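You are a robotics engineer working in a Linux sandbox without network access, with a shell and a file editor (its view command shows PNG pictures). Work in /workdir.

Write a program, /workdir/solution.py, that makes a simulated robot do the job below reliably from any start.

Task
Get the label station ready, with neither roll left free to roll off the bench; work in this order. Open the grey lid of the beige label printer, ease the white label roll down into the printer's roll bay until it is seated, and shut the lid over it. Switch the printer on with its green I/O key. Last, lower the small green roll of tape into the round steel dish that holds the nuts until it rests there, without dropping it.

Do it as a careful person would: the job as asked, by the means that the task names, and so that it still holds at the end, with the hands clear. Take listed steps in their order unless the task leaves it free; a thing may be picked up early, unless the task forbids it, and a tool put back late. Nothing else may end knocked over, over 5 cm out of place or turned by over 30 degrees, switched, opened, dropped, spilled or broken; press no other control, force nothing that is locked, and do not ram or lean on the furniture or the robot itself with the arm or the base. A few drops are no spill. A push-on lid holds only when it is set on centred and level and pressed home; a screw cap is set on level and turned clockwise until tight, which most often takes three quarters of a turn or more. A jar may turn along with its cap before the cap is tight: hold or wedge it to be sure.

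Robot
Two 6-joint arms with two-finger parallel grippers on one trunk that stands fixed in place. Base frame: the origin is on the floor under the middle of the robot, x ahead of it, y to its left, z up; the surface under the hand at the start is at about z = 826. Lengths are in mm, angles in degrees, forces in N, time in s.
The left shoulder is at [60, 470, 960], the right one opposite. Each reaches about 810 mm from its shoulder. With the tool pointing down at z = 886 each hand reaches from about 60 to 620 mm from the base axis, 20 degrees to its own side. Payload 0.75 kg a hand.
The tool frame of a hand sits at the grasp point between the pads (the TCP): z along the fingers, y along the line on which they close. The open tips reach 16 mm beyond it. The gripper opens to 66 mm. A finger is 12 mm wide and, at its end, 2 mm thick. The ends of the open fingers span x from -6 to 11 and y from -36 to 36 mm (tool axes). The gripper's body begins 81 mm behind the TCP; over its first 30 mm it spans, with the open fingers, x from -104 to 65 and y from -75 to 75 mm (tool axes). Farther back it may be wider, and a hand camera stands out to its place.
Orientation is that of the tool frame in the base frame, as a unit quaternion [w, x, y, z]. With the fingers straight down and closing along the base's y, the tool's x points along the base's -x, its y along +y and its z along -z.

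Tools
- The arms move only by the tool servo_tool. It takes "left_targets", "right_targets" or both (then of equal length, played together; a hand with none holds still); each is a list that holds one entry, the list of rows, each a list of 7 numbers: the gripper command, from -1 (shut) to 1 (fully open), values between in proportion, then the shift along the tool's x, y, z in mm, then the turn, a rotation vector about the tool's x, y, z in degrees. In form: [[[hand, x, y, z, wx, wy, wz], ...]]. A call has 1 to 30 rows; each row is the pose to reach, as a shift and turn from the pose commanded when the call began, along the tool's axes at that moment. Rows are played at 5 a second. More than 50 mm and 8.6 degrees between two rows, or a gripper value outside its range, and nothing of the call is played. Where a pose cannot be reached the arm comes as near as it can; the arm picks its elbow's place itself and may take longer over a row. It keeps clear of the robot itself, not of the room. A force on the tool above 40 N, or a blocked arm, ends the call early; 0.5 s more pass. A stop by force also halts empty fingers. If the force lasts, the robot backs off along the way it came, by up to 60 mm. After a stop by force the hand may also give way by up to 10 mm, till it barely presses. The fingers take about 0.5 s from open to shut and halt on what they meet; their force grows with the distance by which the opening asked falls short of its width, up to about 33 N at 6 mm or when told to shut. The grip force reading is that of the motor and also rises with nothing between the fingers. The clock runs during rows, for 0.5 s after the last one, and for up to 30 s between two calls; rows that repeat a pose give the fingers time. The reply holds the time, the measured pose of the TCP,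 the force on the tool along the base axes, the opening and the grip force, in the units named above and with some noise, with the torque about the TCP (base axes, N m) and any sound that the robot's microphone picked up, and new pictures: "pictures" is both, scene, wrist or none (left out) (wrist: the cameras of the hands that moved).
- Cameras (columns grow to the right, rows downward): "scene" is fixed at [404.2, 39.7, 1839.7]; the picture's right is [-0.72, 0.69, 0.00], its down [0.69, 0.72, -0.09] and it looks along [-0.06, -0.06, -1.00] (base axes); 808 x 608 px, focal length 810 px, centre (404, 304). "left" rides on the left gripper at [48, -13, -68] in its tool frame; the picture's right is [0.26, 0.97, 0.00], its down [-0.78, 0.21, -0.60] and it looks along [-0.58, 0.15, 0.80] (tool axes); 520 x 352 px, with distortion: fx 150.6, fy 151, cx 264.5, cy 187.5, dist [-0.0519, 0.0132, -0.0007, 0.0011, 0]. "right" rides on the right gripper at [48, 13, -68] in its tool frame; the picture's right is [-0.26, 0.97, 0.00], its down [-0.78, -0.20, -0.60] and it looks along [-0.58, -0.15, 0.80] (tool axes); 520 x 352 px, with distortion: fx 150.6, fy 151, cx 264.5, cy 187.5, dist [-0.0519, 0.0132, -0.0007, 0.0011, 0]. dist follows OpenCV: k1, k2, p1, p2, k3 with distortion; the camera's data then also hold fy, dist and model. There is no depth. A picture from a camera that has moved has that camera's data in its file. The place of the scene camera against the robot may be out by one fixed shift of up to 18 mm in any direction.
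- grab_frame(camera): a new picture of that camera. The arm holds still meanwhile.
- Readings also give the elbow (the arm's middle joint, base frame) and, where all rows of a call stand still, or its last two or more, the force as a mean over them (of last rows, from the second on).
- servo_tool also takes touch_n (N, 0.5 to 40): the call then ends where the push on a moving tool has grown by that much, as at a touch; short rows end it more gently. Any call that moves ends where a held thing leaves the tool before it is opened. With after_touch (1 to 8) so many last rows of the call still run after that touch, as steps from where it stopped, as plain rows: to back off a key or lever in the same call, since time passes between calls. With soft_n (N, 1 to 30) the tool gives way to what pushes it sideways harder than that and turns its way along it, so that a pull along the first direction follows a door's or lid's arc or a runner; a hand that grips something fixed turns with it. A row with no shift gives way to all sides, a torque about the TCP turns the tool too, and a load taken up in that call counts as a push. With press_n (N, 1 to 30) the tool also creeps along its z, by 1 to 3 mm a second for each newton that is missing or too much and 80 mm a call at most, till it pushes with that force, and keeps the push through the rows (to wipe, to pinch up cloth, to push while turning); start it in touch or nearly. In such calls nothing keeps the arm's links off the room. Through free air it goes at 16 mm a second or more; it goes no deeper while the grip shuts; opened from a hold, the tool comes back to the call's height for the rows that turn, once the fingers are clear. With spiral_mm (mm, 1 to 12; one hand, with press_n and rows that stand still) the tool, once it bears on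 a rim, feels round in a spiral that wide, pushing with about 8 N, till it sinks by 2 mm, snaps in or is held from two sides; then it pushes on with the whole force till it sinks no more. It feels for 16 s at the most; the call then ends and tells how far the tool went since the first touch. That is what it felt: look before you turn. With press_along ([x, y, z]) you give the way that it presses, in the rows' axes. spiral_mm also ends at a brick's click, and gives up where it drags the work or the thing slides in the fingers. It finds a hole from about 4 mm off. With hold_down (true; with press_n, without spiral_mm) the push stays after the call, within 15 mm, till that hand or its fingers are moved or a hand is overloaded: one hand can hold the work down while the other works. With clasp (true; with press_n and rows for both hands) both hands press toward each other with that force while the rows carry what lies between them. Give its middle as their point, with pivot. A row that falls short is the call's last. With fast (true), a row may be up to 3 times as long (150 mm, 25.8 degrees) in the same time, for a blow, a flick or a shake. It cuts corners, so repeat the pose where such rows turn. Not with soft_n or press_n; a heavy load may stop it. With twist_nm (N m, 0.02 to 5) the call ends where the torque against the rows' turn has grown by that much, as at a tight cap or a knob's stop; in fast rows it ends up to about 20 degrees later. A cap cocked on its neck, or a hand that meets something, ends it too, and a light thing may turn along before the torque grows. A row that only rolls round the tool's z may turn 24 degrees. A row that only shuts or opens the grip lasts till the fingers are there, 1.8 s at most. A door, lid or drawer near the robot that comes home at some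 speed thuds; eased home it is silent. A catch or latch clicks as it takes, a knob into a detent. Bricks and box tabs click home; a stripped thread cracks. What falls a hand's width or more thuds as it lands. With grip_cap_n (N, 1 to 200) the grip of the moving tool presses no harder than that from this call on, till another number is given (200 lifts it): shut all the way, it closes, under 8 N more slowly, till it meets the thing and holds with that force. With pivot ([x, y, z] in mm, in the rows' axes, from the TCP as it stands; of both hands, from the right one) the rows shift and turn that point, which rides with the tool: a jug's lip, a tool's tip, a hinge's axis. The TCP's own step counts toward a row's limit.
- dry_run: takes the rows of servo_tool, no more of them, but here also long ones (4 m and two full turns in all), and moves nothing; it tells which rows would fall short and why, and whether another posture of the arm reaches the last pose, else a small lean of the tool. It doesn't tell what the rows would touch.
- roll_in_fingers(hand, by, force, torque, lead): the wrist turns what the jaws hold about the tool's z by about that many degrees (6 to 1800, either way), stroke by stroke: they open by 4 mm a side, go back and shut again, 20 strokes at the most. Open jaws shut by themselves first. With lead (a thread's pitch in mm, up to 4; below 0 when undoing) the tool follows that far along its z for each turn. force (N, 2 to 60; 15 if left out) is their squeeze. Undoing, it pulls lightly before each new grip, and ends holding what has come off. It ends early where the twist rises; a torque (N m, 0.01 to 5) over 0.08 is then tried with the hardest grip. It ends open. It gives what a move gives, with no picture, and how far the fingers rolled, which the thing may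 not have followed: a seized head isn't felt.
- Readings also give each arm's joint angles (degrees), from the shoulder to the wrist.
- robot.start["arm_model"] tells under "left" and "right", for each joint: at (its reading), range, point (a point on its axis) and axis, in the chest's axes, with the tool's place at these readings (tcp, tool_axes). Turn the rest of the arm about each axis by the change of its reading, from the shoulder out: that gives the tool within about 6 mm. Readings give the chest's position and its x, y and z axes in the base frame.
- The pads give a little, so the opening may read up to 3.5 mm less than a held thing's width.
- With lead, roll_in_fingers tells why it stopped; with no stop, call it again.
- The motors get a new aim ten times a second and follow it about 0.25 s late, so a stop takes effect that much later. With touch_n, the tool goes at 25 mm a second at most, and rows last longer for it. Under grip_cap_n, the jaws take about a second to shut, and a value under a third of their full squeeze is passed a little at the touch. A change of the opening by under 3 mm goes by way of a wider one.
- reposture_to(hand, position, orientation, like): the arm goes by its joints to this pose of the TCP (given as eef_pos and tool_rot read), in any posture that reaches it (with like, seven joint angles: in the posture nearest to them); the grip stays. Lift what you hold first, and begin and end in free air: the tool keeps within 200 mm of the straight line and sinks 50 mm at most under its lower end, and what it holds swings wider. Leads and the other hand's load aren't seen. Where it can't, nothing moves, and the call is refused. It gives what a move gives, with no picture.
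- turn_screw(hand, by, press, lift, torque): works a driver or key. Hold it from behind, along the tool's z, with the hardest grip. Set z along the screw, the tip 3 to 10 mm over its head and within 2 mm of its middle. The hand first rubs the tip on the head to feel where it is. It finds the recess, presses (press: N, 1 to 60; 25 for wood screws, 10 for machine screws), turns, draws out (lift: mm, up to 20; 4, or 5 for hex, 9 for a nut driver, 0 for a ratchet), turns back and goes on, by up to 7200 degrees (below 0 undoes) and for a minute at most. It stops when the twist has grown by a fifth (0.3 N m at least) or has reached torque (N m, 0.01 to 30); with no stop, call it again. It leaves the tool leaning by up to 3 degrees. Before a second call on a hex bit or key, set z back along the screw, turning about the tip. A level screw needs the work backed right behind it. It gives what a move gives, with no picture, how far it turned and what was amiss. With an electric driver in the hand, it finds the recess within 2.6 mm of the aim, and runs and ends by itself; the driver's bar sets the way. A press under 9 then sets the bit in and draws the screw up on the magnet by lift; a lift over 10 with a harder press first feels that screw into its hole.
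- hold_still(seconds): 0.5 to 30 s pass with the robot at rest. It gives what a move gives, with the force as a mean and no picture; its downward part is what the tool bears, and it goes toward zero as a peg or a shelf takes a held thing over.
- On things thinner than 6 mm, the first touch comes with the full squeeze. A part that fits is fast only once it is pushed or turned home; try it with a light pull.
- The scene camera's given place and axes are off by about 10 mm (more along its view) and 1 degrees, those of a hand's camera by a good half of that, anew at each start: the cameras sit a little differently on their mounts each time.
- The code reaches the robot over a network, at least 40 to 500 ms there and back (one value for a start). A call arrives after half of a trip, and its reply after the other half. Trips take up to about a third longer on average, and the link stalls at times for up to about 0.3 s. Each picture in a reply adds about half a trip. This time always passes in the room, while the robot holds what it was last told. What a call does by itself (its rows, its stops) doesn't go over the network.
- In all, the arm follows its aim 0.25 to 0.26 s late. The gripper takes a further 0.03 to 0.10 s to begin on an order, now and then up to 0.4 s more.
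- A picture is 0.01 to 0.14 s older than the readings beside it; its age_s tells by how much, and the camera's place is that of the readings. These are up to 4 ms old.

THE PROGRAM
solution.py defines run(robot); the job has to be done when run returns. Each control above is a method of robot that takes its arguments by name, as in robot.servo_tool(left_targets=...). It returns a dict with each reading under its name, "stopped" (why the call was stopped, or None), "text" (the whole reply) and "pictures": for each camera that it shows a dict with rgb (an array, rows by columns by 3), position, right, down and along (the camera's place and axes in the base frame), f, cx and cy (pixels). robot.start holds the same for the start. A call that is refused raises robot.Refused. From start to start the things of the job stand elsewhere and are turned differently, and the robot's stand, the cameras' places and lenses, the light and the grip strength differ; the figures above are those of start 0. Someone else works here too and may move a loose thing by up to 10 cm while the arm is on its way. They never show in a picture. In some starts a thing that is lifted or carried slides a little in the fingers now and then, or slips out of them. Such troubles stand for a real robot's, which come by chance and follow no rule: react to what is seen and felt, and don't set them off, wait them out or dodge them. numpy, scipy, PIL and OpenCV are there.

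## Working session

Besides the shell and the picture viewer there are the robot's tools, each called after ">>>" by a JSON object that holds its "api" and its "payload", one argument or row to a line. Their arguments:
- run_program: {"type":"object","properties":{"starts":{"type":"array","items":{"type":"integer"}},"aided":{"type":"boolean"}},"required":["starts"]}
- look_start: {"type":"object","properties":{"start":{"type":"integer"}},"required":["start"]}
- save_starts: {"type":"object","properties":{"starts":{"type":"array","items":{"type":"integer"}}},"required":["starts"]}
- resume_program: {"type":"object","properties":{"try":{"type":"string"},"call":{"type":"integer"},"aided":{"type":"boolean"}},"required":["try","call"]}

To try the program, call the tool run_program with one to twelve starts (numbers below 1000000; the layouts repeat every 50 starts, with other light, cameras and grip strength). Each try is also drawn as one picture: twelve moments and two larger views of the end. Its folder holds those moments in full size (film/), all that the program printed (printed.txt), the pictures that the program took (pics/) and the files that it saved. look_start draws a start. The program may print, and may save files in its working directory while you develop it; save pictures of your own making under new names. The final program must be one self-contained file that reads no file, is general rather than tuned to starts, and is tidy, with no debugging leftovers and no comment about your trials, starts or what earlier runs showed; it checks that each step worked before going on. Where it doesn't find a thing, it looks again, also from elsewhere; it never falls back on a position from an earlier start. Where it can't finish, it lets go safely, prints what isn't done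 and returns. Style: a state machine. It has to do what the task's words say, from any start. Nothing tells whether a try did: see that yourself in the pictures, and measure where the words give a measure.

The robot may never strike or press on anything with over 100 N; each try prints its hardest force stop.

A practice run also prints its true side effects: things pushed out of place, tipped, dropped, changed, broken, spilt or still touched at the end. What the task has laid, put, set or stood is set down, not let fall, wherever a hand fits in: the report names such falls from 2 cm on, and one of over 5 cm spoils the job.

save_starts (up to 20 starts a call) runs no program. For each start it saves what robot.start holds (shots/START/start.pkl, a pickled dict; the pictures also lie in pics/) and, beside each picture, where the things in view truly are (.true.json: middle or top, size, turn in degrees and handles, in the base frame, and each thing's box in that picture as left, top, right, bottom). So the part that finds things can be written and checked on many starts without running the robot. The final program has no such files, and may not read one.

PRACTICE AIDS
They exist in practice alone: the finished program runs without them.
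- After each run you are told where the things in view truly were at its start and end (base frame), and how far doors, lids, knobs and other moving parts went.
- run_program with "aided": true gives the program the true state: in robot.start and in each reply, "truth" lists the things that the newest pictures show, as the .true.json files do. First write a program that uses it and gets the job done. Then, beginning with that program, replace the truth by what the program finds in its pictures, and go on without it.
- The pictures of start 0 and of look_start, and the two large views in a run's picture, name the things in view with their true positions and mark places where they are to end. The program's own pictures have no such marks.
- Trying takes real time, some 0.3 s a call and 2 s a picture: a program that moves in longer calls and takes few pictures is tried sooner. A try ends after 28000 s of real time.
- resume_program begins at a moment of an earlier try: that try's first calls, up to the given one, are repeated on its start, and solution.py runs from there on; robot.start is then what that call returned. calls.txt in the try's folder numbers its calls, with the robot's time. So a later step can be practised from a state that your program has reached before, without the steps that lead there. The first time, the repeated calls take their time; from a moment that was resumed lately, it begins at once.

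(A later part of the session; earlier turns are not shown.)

```bash
cd /workdir; ls; wc -l src/*
```

```text
dev
diag.txt
pics
runs
shots
solution.py
src
start0
   16 src/00_head.py
   77 src/10_geom.py
  209 src/20_view.py
  241 src/30_models.py
  340 src/40_arm.py
  158 src/45_find.py
   33 src/50_world.py
  149 src/60_paths.py
  133 src/65_plans.py
  147 src/70_eyes.py
  356 src/80_job.py
    4 src/90_run.py
 1863 total
```

```bash
cd /workdir; cat src/00_head.py src/10_geom.py src/20_view.py src/30_models.py
```

```text
"""Gets the label station ready: loads the label printer, switches it on, and lays the tape in the dish.

Things are found by fitting the edges of their shapes to the pictures. The printer also serves as the
target from which the arms and the cameras are calibrated. Both rolls are wider than the fingers open or
nearly so, and are taken by their wall, with one finger in the core. Job is the state machine.
"""

from collections import Counter
from contextlib import suppress
from itertools import groupby, islice, product

import cv2
import numpy as np
from scipy.ndimage import uniform_filter1d
from scipy.optimize import least_squares
from scipy.spatial.transform import Rotation


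# ---------------------------------------------------------------- geometry

UP = np.array([0.0, 0.0, 1.0])


def vec(*values):
    return np.array(values, float)


def unit(v):
    return v / np.maximum(np.linalg.norm(v, axis=-1, keepdims=True), 1e-9)


def turn(vector):
    """Rotation matrix of a rotation vector in degrees."""
    return cv2.Rodrigues(np.radians(np.asarray(vector, float)))[0]


def rotvec(matrix):
    return Rotation.from_matrix(matrix).as_rotvec(degrees=True)


def rot_y(angle):
    return turn([0, angle, 0])


def rot_z(angle):
    return turn([0, 0, angle])


def wrap(angle):
    return (angle + 180) % 360 - 180


def heading(v):
    return np.degrees(np.arctan2(v[1], v[0]))


def level(azimuth):
    return rot_z(azimuth)[:, 0]


class Pose:
    """A rigid frame: place p and axes R (as columns)."""

    def __init__(self, p=(0, 0, 0), R=np.eye(3)):
        self.p, self.R = np.array(p, float), np.array(R, float)

    def __call__(self, points):
        return np.asarray(points, float) @ self.R.T + self.p

    def __matmul__(self, other):
        return Pose(self(other.p), self.R @ other.R)

    def inv(self):
        return Pose(-self.R.T @ self.p, self.R.T)

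    def shifted(self, shift):
        return Pose(self.p + shift, self.R)

    def nudged(self, step):
        """Shifted by step[:3] and turned about its own origin by step[3:], both in the outer axes."""
        return Pose(self.p + step[:3], turn(step[3:]) @ self.R)

    def step_to(self, other):
        return np.r_[other.p - self.p, rotvec(other.R @ self.R.T)]


def differ(a, b, mm, degrees=180.0):
    step = a.step_to(b)
    return np.linalg.norm(step[:3]) > mm or np.linalg.norm(step[3:]) > degrees


def levelled(pose, z):
    return Pose(vec(*pose.p[:2], z), rot_z(heading(pose.R[:, 0])))


# ---------------------------------------------------------------- pictures and edge fitting

GREY = vec(1, 1, 1) / 3
ANY = vec(0, 0, 0)


class View:
    """A picture with its lens and the pose of its camera."""

    def __init__(self, picture, pose=None):
        self.rgb = np.ascontiguousarray(picture["rgb"][..., :3]).astype(np.float32)
        axes = np.array([picture["right"], picture["down"], picture["along"]], float).T
        self.pose = pose or Pose(picture["position"], Rotation.from_matrix(axes).as_matrix())
        self.focal = vec(picture["f"], picture.get("fy", picture["f"]))
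        self.centre = vec(picture["cx"], picture["cy"]) - 0.5
        self.dist = np.array(picture.get("dist", np.zeros(5)), float)
        self.hidden = np.zeros(self.rgb.shape[:2], np.uint8)

    def project(self, points):
        local = (np.asarray(points, float) - self.pose.p) @ self.pose.R
        depth = np.maximum(local[..., 2], 0.2 * np.linalg.norm(local, axis=-1) + 1e-9)
        x, y = local[..., 0] / depth, local[..., 1] / depth
        k1, k2, p1, p2, k3 = self.dist
        r = x * x + y * y
        gain = 1 + r * (k1 + r * (k2 + r * k3))
        bent = np.stack([x * gain + 2 * p1 * x * y + p2 * (r + 2 * x * x),
                         y * gain + 2 * p2 * x * y + p1 * (r + 2 * y * y)], -1)
        return bent * self.focal + self.centre

    def sample(self, pixels, image=None):
        pixels = np.clip(pixels, -50, 2000).astype(np.float32)
        image = self.rgb if image is None else image
        flat = pixels.reshape(-1, 2)
        grid = np.resize(flat, (-(-len(flat) // 512), 512, 2))
        values = cv2.remap(image, grid, None, cv2.INTER_LINEAR, borderMode=cv2.BORDER_REPLICATE)
        return values.reshape(-1, *image.shape[2:])[:len(flat)].reshape(pixels.shape[:-1] + image.shape[2:])

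    def shows(self, pixels, margin=3):
        rows, cols = self.hidden.shape
        inside = np.all((pixels >= margin) & (pixels <= vec(cols, rows) - 1 - margin), -1)
        return inside & (self.sample(pixels, self.hidden) == 0)

    def hide(self, corners, grow=0):
        """Marks what lies behind the convex hull of these points as not seen."""
        hull = cv2.convexHull(np.round(np.clip(self.project(corners), -3000, 3000)).astype(np.int32))
        cv2.fillConvexPoly(self.hidden, hull, 255)
        if grow:
            cv2.polylines(self.hidden, [hull], True, 255, 2 * grow)


class Edges:
    """Points on a thing's edges, each with its tangent, the way to its brighter side, and the
    mix of colours in which that side is brighter (ANY: whatever change of colour)."""

    def __init__(self, points, tangents, bright, mix=GREY):
        self.points = np.asarray(points, float).reshape(-1, 3)
        self.tangents, self.bright, self.mix = (
            np.broadcast_to(a, self.points.shape) for a in (tangents, bright, mix))

    def _parts(self):
        return self.points, self.tangents, self.bright, self.mix

    def __len__(self):
        return len(self.points)

    def __add__(self, other):
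        return Edges(*(np.vstack(pair) for pair in zip(self._parts(), other._parts())))

    def __getitem__(self, chosen):
        return Edges(*(a[chosen] for a in self._parts()))

    def placed(self, pose):
        return Edges(pose(self.points), self.tangents @ pose.R.T, self.bright @ pose.R.T, self.mix)

    def in_picture(self, view):
        """Pixels, and unit normals towards the brighter side."""
        pixels = view.project(self.points)
        along = unit(view.project(self.points + 0.2 * self.tangents) - pixels)
        normals = np.stack([-along[..., 1], along[..., 0]], -1)
        side = np.sum((view.project(self.points + 0.2 * self.bright) - pixels) * normals, -1)
        return pixels, normals * np.where(side < 0, -1, 1)[..., None]


NO_EDGES = Edges(np.zeros((0, 3)), 0, 0)


def line(start, end, bright, count, mix=GREY):
    start, end = np.asarray(start, float), np.asarray(end, float)
    share = (np.arange(count)[:, None] + 0.5) / count
    return Edges(start + share * (end - start), unit(end - start), np.asarray(bright, float), mix)


def ring(centre, radius, outward, count, mix=GREY):
    """A circle round the z axis; outward is 1 where the outside is the brighter side, else -1."""
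    angle = np.arange(count) * 2 * np.pi / count
    spokes = np.stack([np.cos(angle), np.sin(angle), 0 * angle], -1)
    return Edges(centre + radius * spokes, np.cross(UP, spokes), outward * spokes, mix)


def contrast(change, mix):
    return np.where(mix.any(-1), np.sum(change * mix, -1), np.linalg.norm(change, axis=-1) / np.sqrt(3))


def find_steps(view, pixels, normals, mix, reach):
    """Offset along each normal of the best step in brightness, and that step's height."""
    offsets = np.arange(-reach - 1.5, reach + 1.6, 0.5)
    along = np.stack([normals[:, 1], -normals[:, 0]], -1)[:, None]
    track = pixels[:, None] + offsets[:, None] * normals[:, None]
    profile = sum(view.sample(track + side * along) for side in (-1, 0, 1)) / 3
    steps, offsets = contrast(profile[:, 4:] - profile[:, :-4], mix[:, None]), offsets[2:-2]
    peak = (steps[:, 1:-1] >= steps[:, :-2]) & (steps[:, 1:-1] >= steps[:, 2:])
    merit = peak * np.sqrt(np.maximum(steps[:, 1:-1], 0)) * np.exp(-0.5 * (offsets[1:-1] / reach) ** 2)
    best, rows = merit.argmax(1) + 1, np.arange(len(pixels))
    before, top, after = (steps[rows, best + k] for k in (-1, 0, 1))
    fine = np.clip(0.25 * (after - before) / np.maximum(2 * top - before - after, 1e-3), -0.25, 0.25)
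    return offsets[best] + fine, top * (merit.max(1) > 0)


class Fit:
    """A fitted pose, the numbers of edge points that fit and that were tried, and the normal matrix
    of the pictures alone, which tells how firmly they hold each of the six ways of nudging the pose."""

    def __init__(self, pose, fitting=0, tried=0, firmness=np.zeros((6, 6))):
        self.pose, self.fitting, self.tried, self.firmness = pose, fitting, tried, firmness

    def good(self, points, share):
        return self.fitting >= max(points, share * self.tried)


def best_of(fits, points, share):
    """The pose of the best fit, if that is good."""
    fit = max(fits, key=lambda fit: fit.fitting / max(fit.tried, 2 * points))
    return fit.pose if fit.good(points, share) else None


def fit_edges(targets, pose, prior, reaches=(8, 5, 3, 2, 2), faint=5.0):
    """Moves a pose until its model edges lie on the pictures' edges.

    targets holds (view, function from a pose to its visible edges in its own frame); prior gives
    weighted residuals of a pose."""
    for reach in reaches:
        matches, tried = [], 0
        for view, model in targets:
            edges = model(pose)
            if not len(edges):
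                continue
            pixels, normals = edges.placed(pose).in_picture(view)
            seen = view.shows(pixels)
            if not seen.any():
                continue
            offset, height = find_steps(view, pixels[seen], normals[seen], edges.mix[seen], reach)
            found = pixels[seen] + offset[:, None] * normals[seen]
            trust = np.clip((height - faint) / (3 * faint), 0, 1) * view.shows(found)
            matches.append((view, edges.points[seen], found, normals[seen], trust))
            tried += int(seen.sum())
        if not matches:
            return Fit(pose)
        trust = np.concatenate([m[4] for m in matches])

        def misfit(trial):
            return np.concatenate([np.sum((v.project(trial(p)) - f) * n, -1) for v, p, f, n, _ in matches])

        for scale in np.geomspace(reach / 2, max(reach / 5, 0.5), 4):
            error, held = misfit(pose), prior(pose)
            weight = np.sqrt(trust) / (1 + (error / scale) ** 2) / max(scale, 0.8)
            trials = [pose.nudged(0.01 * axis) for axis in np.eye(6)]
            slope = np.array([np.r_[(misfit(t) - error) * weight, prior(t) - held] for t in trials]).T / 0.01
            step = np.linalg.solve(slope.T @ slope + 1e-4 * np.eye(6), -slope.T @ np.r_[error * weight, held])
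            pose = pose.nudged(step)
    slope = slope[:len(trust)]
    return Fit(pose, int(np.sum((np.abs(misfit(pose)) < 1.0) & (trust > 0.1))), tried, slope.T @ slope)


def near(pose, mm, degrees):
    """A prior that holds a pose near this one."""
    spread = np.r_[np.ones(3) * mm, np.ones(3) * degrees]
    return lambda trial: pose.step_to(trial) / spread


def best_shifts(targets, pose, shifts, blur, count=1):
    """The pose shifted so that its edges meet the most steps in the pictures, best first."""
    score = np.zeros(len(shifts))
    for view, model in targets:
        edges = model(pose).placed(pose)
        _, normals = edges.in_picture(view)
        smooth = cv2.GaussianBlur(view.rgb, (0, 0), blur / 2)
        for first in range(0, len(shifts), 500):
            pixels = view.project(edges.points + shifts[first:first + 500, None])
            step = view.sample(pixels + blur * normals, smooth) - view.sample(pixels - blur * normals, smooth)
            step = np.maximum(contrast(step, edges.mix), 0)
            score[first:first + 500] += np.sum(step / (step + 15) * view.shows(pixels), 1)
    chosen = []
    for _ in range(count):
        chosen.append(shifts[score.argmax()])
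        score[np.linalg.norm(shifts - chosen[-1], axis=1) < 6] = -1
    return [pose.shifted(shift) for shift in chosen]


def lattice(spans, pitch):
    axes = [np.arange(-(span // pitch), span // pitch + 1) * pitch for span in spans]
    return np.stack(np.meshgrid(*axes), -1).reshape(-1, 3).astype(float)


def search_fit(targets, guess, spans, prior, pitch=3, tries=5):
    """Searches round a guess, and fits from the likeliest places."""
    starts = best_shifts(targets, guess, lattice(spans, pitch), 2.5, tries)
    return max((fit_edges(targets, pose, prior, (6, 4, 3, 2, 2)) for pose in starts), key=lambda fit: fit.fitting)


# ---------------------------------------------------------------- shapes of the hand and the things (mm)

BENCH_Z = 826.0
LIGHT, DARK = 1.0, 0.0

TIP_X, TIP_Z, TOE_IN = 3.0, 15.5, 0.096
FINGER_FACE_LINES = [((-1.5, 15.5), (-24.2, -48.7), 24), ((-0.5, 15.5), (7.3, 15.5), 4),
                     ((10.8, 1.3), (19.0, -37.7), 8), ((0.5, -7.0), (-16.8, -56.2), 8),
                     ((3.2, -7.0), (11.0, -43.7), 8), ((11.0, -43.7), (19.8, -53.2), 4),
                     ((-16.0, -56.5), (18.0, -56.5), 8)]


def finger_edges(gap):
    edges = NO_EDGES
    for side in (-1, 1):
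        for start, end, count in FINGER_FACE_LINES:
            ends = [(x, side * (gap / 2 + TOE_IN * (TIP_Z - z)), z) for x, z in (start, end)]
            edges += line(*ends, UP, count, ANY)
        edges += line((7.8, side * (gap / 2 + 3.2), TIP_Z), (14.9, side * (gap / 2 + 15.1), -15.7), UP, 18, ANY)
    return edges


def finger_hulls(gap):
    """Corner points of convex pieces that together cover the fingers, in the tool frame."""
    sections = [(TIP_Z, -1.5, 8.0, 3.2), (-16, -12.7, 15.5, 16), (-39, -21, 21, 24), (-46, -23.5, 27.5, 26),
                (-53, -25.5, 29.5, 27), (-66, -24, 27, 28)]
    rings = [[[(x, side * (gap / 2 + y), z) for x in (far, near_x) for y in (TOE_IN * (TIP_Z - z), back)]
              for z, far, near_x, back in sections] for side in (-1, 1)]
    return [np.array(a + b) for finger in rings for a, b in zip(finger, finger[1:])]


def hand_spheres(side, gap):
    """Spheres (x, y, z, radius) that cover a hand, in its tool frame."""
    fingers = [(x, way * (gap / 2 + y), z, radius) for way in (-1, 1)
               for x, y, z, radius in ((3, 2, 11, 5), (2, 7, -5, 11), (1, 13, -28, 20), (2, 16, -55, 27))]
    rail = [(0, y, -92, 22) for y in (-57, -28, 0, 28, 57)]
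    bracket = [(x, 0, -110, 30) for x in (-40, -68, -97)]
    motor = [(0, 0, z, 42) for z in (-130, -165, -200)]
    return np.array(fingers + rail + bracket + motor + [(48, 13 * side, -82, 30)], float)


class Block:
    """A box with rounded edges, LIGHT or DARK; a shade of None marks one that only hides things."""

    def __init__(self, x, y, z, shade=None, rounding=0.0, pose=Pose()):
        self.low, self.high = np.array([x, y, z], float).T
        self.shade, self.rounding, self.pose = shade, rounding, pose

    def hits(self, eye, rays):
        """How far along each ray the box begins; infinite for a miss."""
        origin, rays = self.pose.inv()(eye), rays @ self.pose.R + 1e-9
        ends = np.array([(self.low - origin) / rays, (self.high - origin) / rays])
        enter, leave = ends.min(0).max(1), ends.max(0).min(1)
        return np.where((enter < leave) & (enter > 0), enter, np.inf)

    def distance(self, points):
        local = self.pose.inv()(points)
        return np.linalg.norm(np.maximum(np.maximum(self.low - local, local - self.high), 0), axis=-1)

    def outline(self, eye, pitch):
        """Its silhouette from this eye, with the outward side as the bright one; also the points
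        of the unrounded box that belong to it."""
        eye, edges, sharp = self.pose.inv()(eye), NO_EDGES, [np.zeros((0, 3))]
        bounds, axes = np.array([self.low, self.high]), np.eye(3)
        facing = np.array([eye < self.low, eye > self.high])
        for along, (a, b) in enumerate(((1, 2), (0, 2), (0, 1))):
            count = int((self.high - self.low)[along] // pitch)
            for i, j in ((0, 0), (0, 1), (1, 0), (1, 1)):
                if count == 0 or facing[i, a] == facing[j, b]:
                    continue
                ends = np.array([self.low + self.rounding, self.high - self.rounding])
                ends[:, a], ends[:, b] = bounds[i, a], bounds[j, b]
                corner = (2 * i - 1) * axes[a] + (2 * j - 1) * axes[b]
                out = unit(np.cross(axes[along], ends[0] - eye))
                out *= np.sign(out @ corner)
                sharp.append(line(*ends, out, count).points)
                edges += line(*(ends + self.rounding * (out - corner)), out, count)
        return edges.placed(self.pose), self.pose(np.vstack(sharp))


class Drum:
    """A cylinder round the z axis of a pose; hollow if it has a bore."""

    def __init__(self, pose, radius, half, bore=0.0):
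        self.pose, self.radius, self.half, self.bore = pose, radius, half, bore

    def distance(self, points):
        local = self.pose.inv()(points)
        across = np.hypot(local[..., 0], local[..., 1])
        return np.hypot(across - across.clip(self.bore, self.radius), np.maximum(np.abs(local[..., 2]) - self.half, 0))

    def corners(self):
        return self.pose(np.vstack([ring(end * self.half * UP, self.radius, 1, 24).points for end in (-1, 1)]))


def unblocked(edges, eye, blocks):
    if not len(edges) or not blocks:
        return edges
    reach = np.linalg.norm(edges.points - eye, axis=1)
    return edges[np.min([b.hits(eye, unit(edges.points - eye)) for b in blocks], 0) > reach - 3]


def block_edges(blocks, eye, pitch):
    """The visible silhouette edges of a group of blocks that part two different shades."""
    edges = NO_EDGES
    shades = np.array([np.nan if b.shade is None else b.shade for b in blocks] + [DARK])
    for block in blocks:
        if block.shade is None:
            continue
        outline, sharp = block.outline(eye, pitch)
        rays = unit(sharp + 0.3 * outline.bright - eye)
        depths = np.array([b.hits(eye, rays) for b in blocks] + [np.full(len(rays), 1e9)])
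        beyond = shades[depths.argmin(0)] - block.shade
        keep = (depths.min(0) > np.linalg.norm(sharp - eye, axis=1) - 3) & (np.abs(beyond) == 1)
        edges += Edges(outline.points, outline.tangents, outline.bright * beyond[:, None])[keep]
    return edges


# The printer's frame lies midway between its two keys, level with their tops: x back, y left, z up.
PANEL_Z = 903.0
POWER_KEY, PRINT_KEY = vec(0, 40, 0), vec(0, -40, 0)
HINGE, LID_SHUT, LID_STOP = vec(180, 0, 0), 3.0, 105.0
BAY_X, BAY_FLOOR = 103.0, -65.0
BODY_BLOCKS = [Block((-20, 51), (-65, 65), (-69, -1), LIGHT, 6), Block((157, 180), (-65, 65), (-69, -1), LIGHT, 6),
               Block((51, 157), (47, 65), (-69, -1), LIGHT, 6), Block((51, 157), (-65, -47), (-69, -1), LIGHT, 6),
               Block((51, 157), (-47, 47), (-69, BAY_FLOOR), DARK),            # floor of the bay
               Block((-10, 6.8), (-25, 25), (-2, -0.7), DARK),                 # display
               Block((40, 49.7), (-43.7, 43.7), (-10, 0), DARK, 4.9),          # platen
               Block((-21, -19), (-45.5, 45.5), (-21.8, -16.4), DARK),         # label slot
               Block((-56, -20), (-45, 45), (-30, -23), None)]                 # tray


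def lid_pose(angle):
    """Carries points of the shut lid to where they are at this opening."""
    return Pose(HINGE, rot_y(angle)) @ Pose(-HINGE)


def lid_blocks(angle):
    return [Block((32.5, 180), (-64, 64), (0.4, 41), DARK, 1, lid_pose(angle)),
            Block((16, 32.5), (-30, 30), (29, 35), DARK, 2, lid_pose(angle))]  # tab


def lid_outline(eye, angle):
    """The outline of the lid and its tab, against whatever lies behind them."""
    blocks = lid_blocks(angle)
    edges = blocks[0].outline(eye, 5.0)[0] + blocks[1].outline(eye, 3.0)[0]
    return unblocked(Edges(edges.points, edges.tangents, edges.bright, ANY), eye, blocks + BODY_BLOCKS)


def printer_edges(eye, lid_angle):
    blocks = BODY_BLOCKS + lid_blocks(lid_angle)
    keys = ring(POWER_KEY, 9.1, 1, 16, vec(0.7, 0, 0.3)) + ring(PRINT_KEY, 11, 1, 16, vec(0.7, 0.3, 0))
    return block_edges(blocks, eye, 5.0) + (unblocked(keys, eye, blocks) if eye[2] > 5 else NO_EDGES)


# The label roll's frame lies in its middle, with x along its axis.
ROLL_RADIUS, ROLL_HALF, CORE_RING = 38.0, 40.0, 14.8
LYING, END_FOR_END = Pose(R=rot_y(90)), Pose(R=rot_z(180))


def tilt_of(roll):
    """The angle between the roll's axis and the level."""
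    return np.degrees(np.arcsin(min(abs(roll.R[2, 0]), 1)))


def upright(roll):
    return tilt_of(roll) > 60


def high_end_first(roll):
    """The same roll with x leading down from its higher end, and z as far up as can be."""
    axis = roll.R[:, 0] * (-1 if roll.R[2, 0] > 0 else 1)
    return Pose(roll.p, rot_z(heading(axis)) @ rot_y(tilt_of(roll)))


def cylinder_edges(eye, radius, half, count, mix=GREY):
    """The silhouette of a cylinder round z that is brighter than what is round it."""
    edges = NO_EDGES
    for end in (-1, 1):
        rim = ring(vec(0, 0, end * half), radius, 1, count)
        side_seen = np.sum((eye - rim.points) * rim.bright, 1) > 0
        inward = -rim.bright if end * eye[2] > half else -end * UP
        edges += Edges(rim.points, rim.tangents, inward, mix)[side_seen != (end * eye[2] > half)]
    off_axis = np.hypot(eye[0], eye[1])
    if off_axis > radius + 1:
        for side in (-1, 1):
            spoke = level(heading(eye) + side * np.degrees(np.arccos(radius / off_axis)))
            steps = max(int(count * half / (np.pi * radius)), 1)
            edges += line(radius * spoke - half * UP, radius * spoke + half * UP, -spoke, steps, mix)
    return edges


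def roll_edges(eye, mix=GREY):
    eye = LYING.inv()(eye)
    edges = cylinder_edges(eye, ROLL_RADIUS, ROLL_HALF, 48, mix)
    if abs(eye[2]) - ROLL_HALF > 0.15 * np.linalg.norm(eye):
        edges += ring(vec(0, 0, np.sign(eye[2]) * ROLL_HALF), CORE_RING, 1, 20, vec(0, 0.3, 0.7))
    return edges.placed(LYING)


SEATED = Pose([BAY_X, 0, BAY_FLOOR + ROLL_RADIUS], rot_z(90))


def roll_in_bay_edges(eye, printer):
    """The edges of the roll that the printer leaves in sight; printer is its pose in the roll's frame."""
    blocks = [Block(*zip(block.low, block.high), pose=printer) for block in BODY_BLOCKS]
    near_rim = ring(np.sign(eye[0]) * ROLL_HALF * UP, ROLL_RADIUS, 1, 48, ANY).placed(LYING)
    return unblocked(roll_edges(eye, ANY) + near_rim, eye, blocks)


# The tape's frame lies in its middle, the dish's in the middle of its rim; both have z up.
TAPE_RADIUS, TAPE_CORE, TAPE_HALF = 31.0, 20.9, 9.5
DISH_RADIUS, DISH_HEIGHT, NUT_TOPS = 75.5, 42.0, -20.0
RESTING_TAPE = UP * (NUT_TOPS + TAPE_HALF)
GREEN = vec(-0.5, 1, -0.5)


def tape_edges(eye):
    return cylinder_edges(eye, TAPE_RADIUS, TAPE_HALF, 48, GREEN) + ring(TAPE_HALF * UP, TAPE_CORE, 1, 24, GREEN)


def dish_edges(_eye):
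    return ring(vec(0, 0, 0), DISH_RADIUS, -1, 72)


def seen_from(view, model, *args):
    """A target for fit_edges, from a model that takes the eye's place in the thing's frame."""
    return view, lambda pose: model(pose.inv()(view.pose.p), *args)


def find_fingers(pictures, camera, gap):
    """The fingers' pose in the tool frame as a hand's camera has them, which tells that camera's error.
    They are sought in the mean of the pictures, where all else is blurred."""
    edges = finger_edges(gap)
    mean = dict(pictures[0], rgb=np.mean([picture["rgb"] for picture in pictures], 0))
    targets = [(View(picture, camera), lambda pose: edges) for picture in (mean, *pictures)]
    starts = best_shifts(targets[:1], Pose(), lattice((22, 22, 30), 2), 3.5, 25)
    fits = [fit_edges(targets[1:], pose, near(Pose(), 6, 0.5), (6, 4, 3, 2, 2), 3) for pose in starts]
    return best_of(fits, 100, 0.62)
```

```bash
cd /workdir; cat src/45_find.py src/50_world.py
```

```text
# ---------------------------------------------------------------- finding the things in a picture

WORK_AREA = Block((-125, 240), (-425, 130), (-200, 200))
MAP_PITCH = 2.0
MAP = np.stack(np.meshgrid(np.arange(100, 760, MAP_PITCH), np.arange(-600, 450, MAP_PITCH), [0]), -1)[:, :, 0]


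def top_view(view, z):
    """The picture redrawn as a map of the level z; black where it shows nothing."""
    pixels = view.project(MAP + z * UP)
    return view.sample(pixels) * view.shows(pixels)[..., None]


def blurred(image, mm):
    return cv2.GaussianBlur(image.astype(np.float32), (0, 0), mm / MAP_PITCH)


def peaks(score, z, count, apart):
    """The points of a map with the highest scores."""
    score, points = score.copy(), []
    for _ in range(count):
        points.append(MAP[np.unravel_index(score.argmax(), score.shape)] + z * UP)
        score[np.linalg.norm(MAP - points[-1] + z * UP, axis=-1) < apart] = -np.inf
    return points


def greenness(rgb):
    return rgb[..., 1] - np.maximum(rgb[..., 0], rgb[..., 2])


def fit_standing(view, guess, span, model, *args, rise=3, swivel=5, pitch=3, tries=2):
    """Fits a thing that stands level, within span of a guess and about at its height."""
    prior = near(guess, vec(span, span, rise), vec(0.4, 0.4, swivel))
    return search_fit([seen_from(view, model, *args)], guess, (span, span, rise), prior, pitch, tries)


def panel_likeness(red, yaw):
    """For each point of a map, how much it looks like the middle of the printer's front panel at this yaw:
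    a light strip with the display between two keys, which are all darkest in the red channel."""
    x, y, _ = np.abs(lattice((74, 74, 0), MAP_PITCH) @ rot_z(yaw)).T.reshape(3, 75, 75)
    window = (x < 15) & (y < 72)
    light = (y < 65) * (1 - ((x < 8) & (y < 25)) - 0.7 * (np.hypot(x, y - POWER_KEY[1]) < 10))
    weights = window / window.sum()
    pattern = weights * (light - light[window].mean()) / light[window].std()
    variance = cv2.filter2D(red ** 2, -1, weights) - cv2.filter2D(red, -1, weights) ** 2
    return cv2.filter2D(red, -1, pattern) / np.sqrt(variance + 400)


def find_printer(view, lid_angle):
    red, yaws, fits = top_view(view, PANEL_Z)[..., 0], np.arange(0, 180, 5), []
    likeness = np.stack([panel_likeness(red, yaw) for yaw in yaws], -1)
    for point in peaks(likeness.max(-1), PANEL_Z, 4, 30):
        yaw = yaws[likeness[np.all(MAP + PANEL_Z * UP == point, -1)].argmax()]
        fits += [fit_standing(view, Pose(point, rot_z(yaw + way)), 9, printer_edges, lid_angle, rise=12)
                 for way in (0, 180)]
    return best_of(fits, 40, 0.55)


def on_bench(roll):
    """A fitted pose of the label roll, set squarely on the bench."""
    if roll is None:
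        return None
    if upright(roll):
        return Pose(vec(*roll.p[:2], BENCH_Z + ROLL_HALF), rot_y(90))
    return levelled(roll, BENCH_Z + ROLL_RADIUS)


def fit_roll(view, point, yaws, span):
    """Fits of the label roll near a point on the bench: lying at each of these yaws, and standing on end."""
    lying = [Pose(vec(*point[:2], BENCH_Z + ROLL_RADIUS), rot_z(yaw)) for yaw in yaws]
    standing = Pose(vec(*point[:2], BENCH_Z + ROLL_HALF), rot_y(90))
    return [fit_standing(view, guess, span, roll_edges, swivel=12) for guess in lying + [standing]]


def find_roll(view, printer):
    z = BENCH_Z + 1.4 * ROLL_RADIUS
    disc = cv2.getStructuringElement(cv2.MORPH_ELLIPSE, (25, 25))
    on_the_bench = WORK_AREA.distance(printer.inv()(MAP + z * UP)) == 0
    white = blurred(cv2.erode(top_view(view, z).min(-1), disc), 6) * on_the_bench
    fits = [fit for point in peaks(white, z, 4, 70) for fit in fit_roll(view, point, range(0, 180, 20), 18)]
    return on_bench(best_of(fits, 35, 0.62))


def find_tape(view, z=BENCH_Z + TAPE_HALF):
    green = greenness(top_view(view, z + TAPE_HALF)).clip(0, 40)
    guesses = peaks(blurred(green, 18), z, 3, 50)
    return best_of([fit_standing(view, Pose(point), 15, tape_edges) for point in guesses], 30, 0.5)


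def find_dish(view):
    z = BENCH_Z + DISH_HEIGHT
    grey = np.log(top_view(view, z).mean(-1) + 20)
    radius = np.linalg.norm(lattice((84, 84, 0), MAP_PITCH), axis=1).reshape(85, 85) - DISH_RADIUS
    inside, outside = (radius > -6) & (radius < 0), (radius > 2) & (radius < 8)
    rim = cv2.filter2D(grey, -1, inside / inside.sum() - outside / outside.sum())
    guesses = [Pose(point + shift) for point in peaks(rim, z, 4, 30) for shift in lattice((4, 4, 0), 4)]
    fits = [fit_edges([seen_from(view, dish_edges)], guess, near(guess, vec(9, 9, 4), 0.4), (5, 3, 2, 2))
            for guess in guesses]
    dish = best_of(fits, 40, 0.65)
    return dish and Pose(vec(*dish.p[:2], z))


def lid_scores(view, printer, angles):
    """How well (0 to 1) the lid's edges meet those in the picture at each of these angles."""
    eye, scores = printer.inv()(view.pose.p), []
    for angle in angles:
        edges = lid_outline(eye, angle) + printer_edges(eye, angle)
        pixels, normals = edges.placed(printer).in_picture(view)
        seen = view.shows(pixels)
        offset, height = find_steps(view, pixels, normals, edges.mix, 2)
        scores.append(np.sum(seen * np.exp(-offset ** 2 / 2) * height / (height + 8)) / max(seen.sum(), 30))
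    return np.array(scores)


def patch(view, pose, spans):
    """The colours of a level patch round the origin of a pose, as far as the picture shows it."""
    pixels = view.project(pose(lattice((*spans, 0), 1)))
    return view.sample(pixels)[view.shows(pixels)]


def brightness(view, printer, centre, spans):
    """How bright a patch of the printer's top is."""
    colours = patch(view, printer @ Pose(centre), spans)
    if not len(colours):
        raise Trouble("the printer is partly out of sight")
    return np.median(colours.mean(-1))


def lid_raised(view, printer):
    """Whether the dark platen shows between the light side walls; a lowered lid is of one even shade."""
    walls = min(brightness(view, printer, (45, y, -1), (4, 4)) for y in (-54, 54))
    return brightness(view, printer, (45, 0, -1), (2, 35)) < 0.5 * walls


def bay_filled(view, printer):
    """Whether the middle of the bay is about as bright as the body in front of the keys."""
    return brightness(view, printer, (BAY_X, 0, 5), (15, 20)) > 0.68 * brightness(view, printer, (-14, 0, -1), (1, 50))


def find_roll_in_bay(views, printer):
    """The pose, in the printer's frame, of a roll that lies more or less across the bay."""
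    targets = [(view, lambda pose, eye=view.pose.p: roll_in_bay_edges(pose.inv()(eye), pose.inv() @ printer))
               for view in views]
    guesses = [printer @ SEATED.shifted(abs(tilt) * 0.7 * UP) @ Pose(R=rot_y(tilt)) for tilt in range(-45, 46, 15)]
    fits = [search_fit(targets, guess, (15, 9, 6), near(guess, 10, vec(6, 1, 6)), tries=2) for guess in guesses]
    roll = best_of(fits, 50, 0.5)
    return roll and printer.inv() @ roll


def tape_in_dish(view, dish):
    return fit_standing(view, Pose(dish(RESTING_TAPE)), 39, tape_edges, rise=6).good(30, 0.5)


def display_lit(view, printer):
    colours = patch(view, printer @ Pose([-1.5, 0, -0.7]), (5, 20))
    return np.sum((colours[:, 1] > 70) & (greenness(colours) > 15)) > 25


# ---------------------------------------------------------------- what stands on the bench

BENCH_EDGE = -115.0
BENCH = Block((-3000, 3000), (-3000, 3000), (0, BENCH_Z))


class World:
    """The things as last seen; None for one that has not been found or does not lie on the bench."""

    def __init__(self):
        self.printer = self.roll = self.tape = self.dish = None
        self.lid_angle = 0.0

    def shapes(self, *without):
        """What the arms have to keep clear of."""
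        if self.printer is None:
            return [Block((-3000, 3000), (-3000, 3000), (0, BENCH_Z + 200))]
        at = self.printer
        groups = {
            "bench": [BENCH],
            "printer": [Block((-20, 180), (-65, 65), (-77, 0), pose=at),
                        Block((-56, 0), (-45, 45), (-77, -23), pose=at)],
            "lid": [Block(*zip(b.low, b.high), pose=at @ b.pose) for b in lid_blocks(self.lid_angle)],
            "behind": [Block((222, 900), (-900, 900), (-77, 110), pose=at)],
            "left corner": [Block((205, 900), (165, 900), (-77, 700), pose=at)],
            "right end": [Block((-130, 900), (-900, -428), (-77, 0), pose=at)],
            "dish": [Drum(self.dish.shifted(-UP * DISH_HEIGHT), DISH_RADIUS, DISH_HEIGHT)] if self.dish else [],
            "dish rim": [Drum(self.dish.shifted(-8 * UP), DISH_RADIUS, 8, DISH_RADIUS - 4)] if self.dish else [],
            "roll": [Drum(self.roll @ LYING, ROLL_RADIUS, ROLL_HALF)] if self.roll else [],
            "tape": [Drum(self.tape, TAPE_RADIUS, TAPE_HALF)] if self.tape else []}
        return [shape for name, group in groups.items() if name not in without for shape in group]
```

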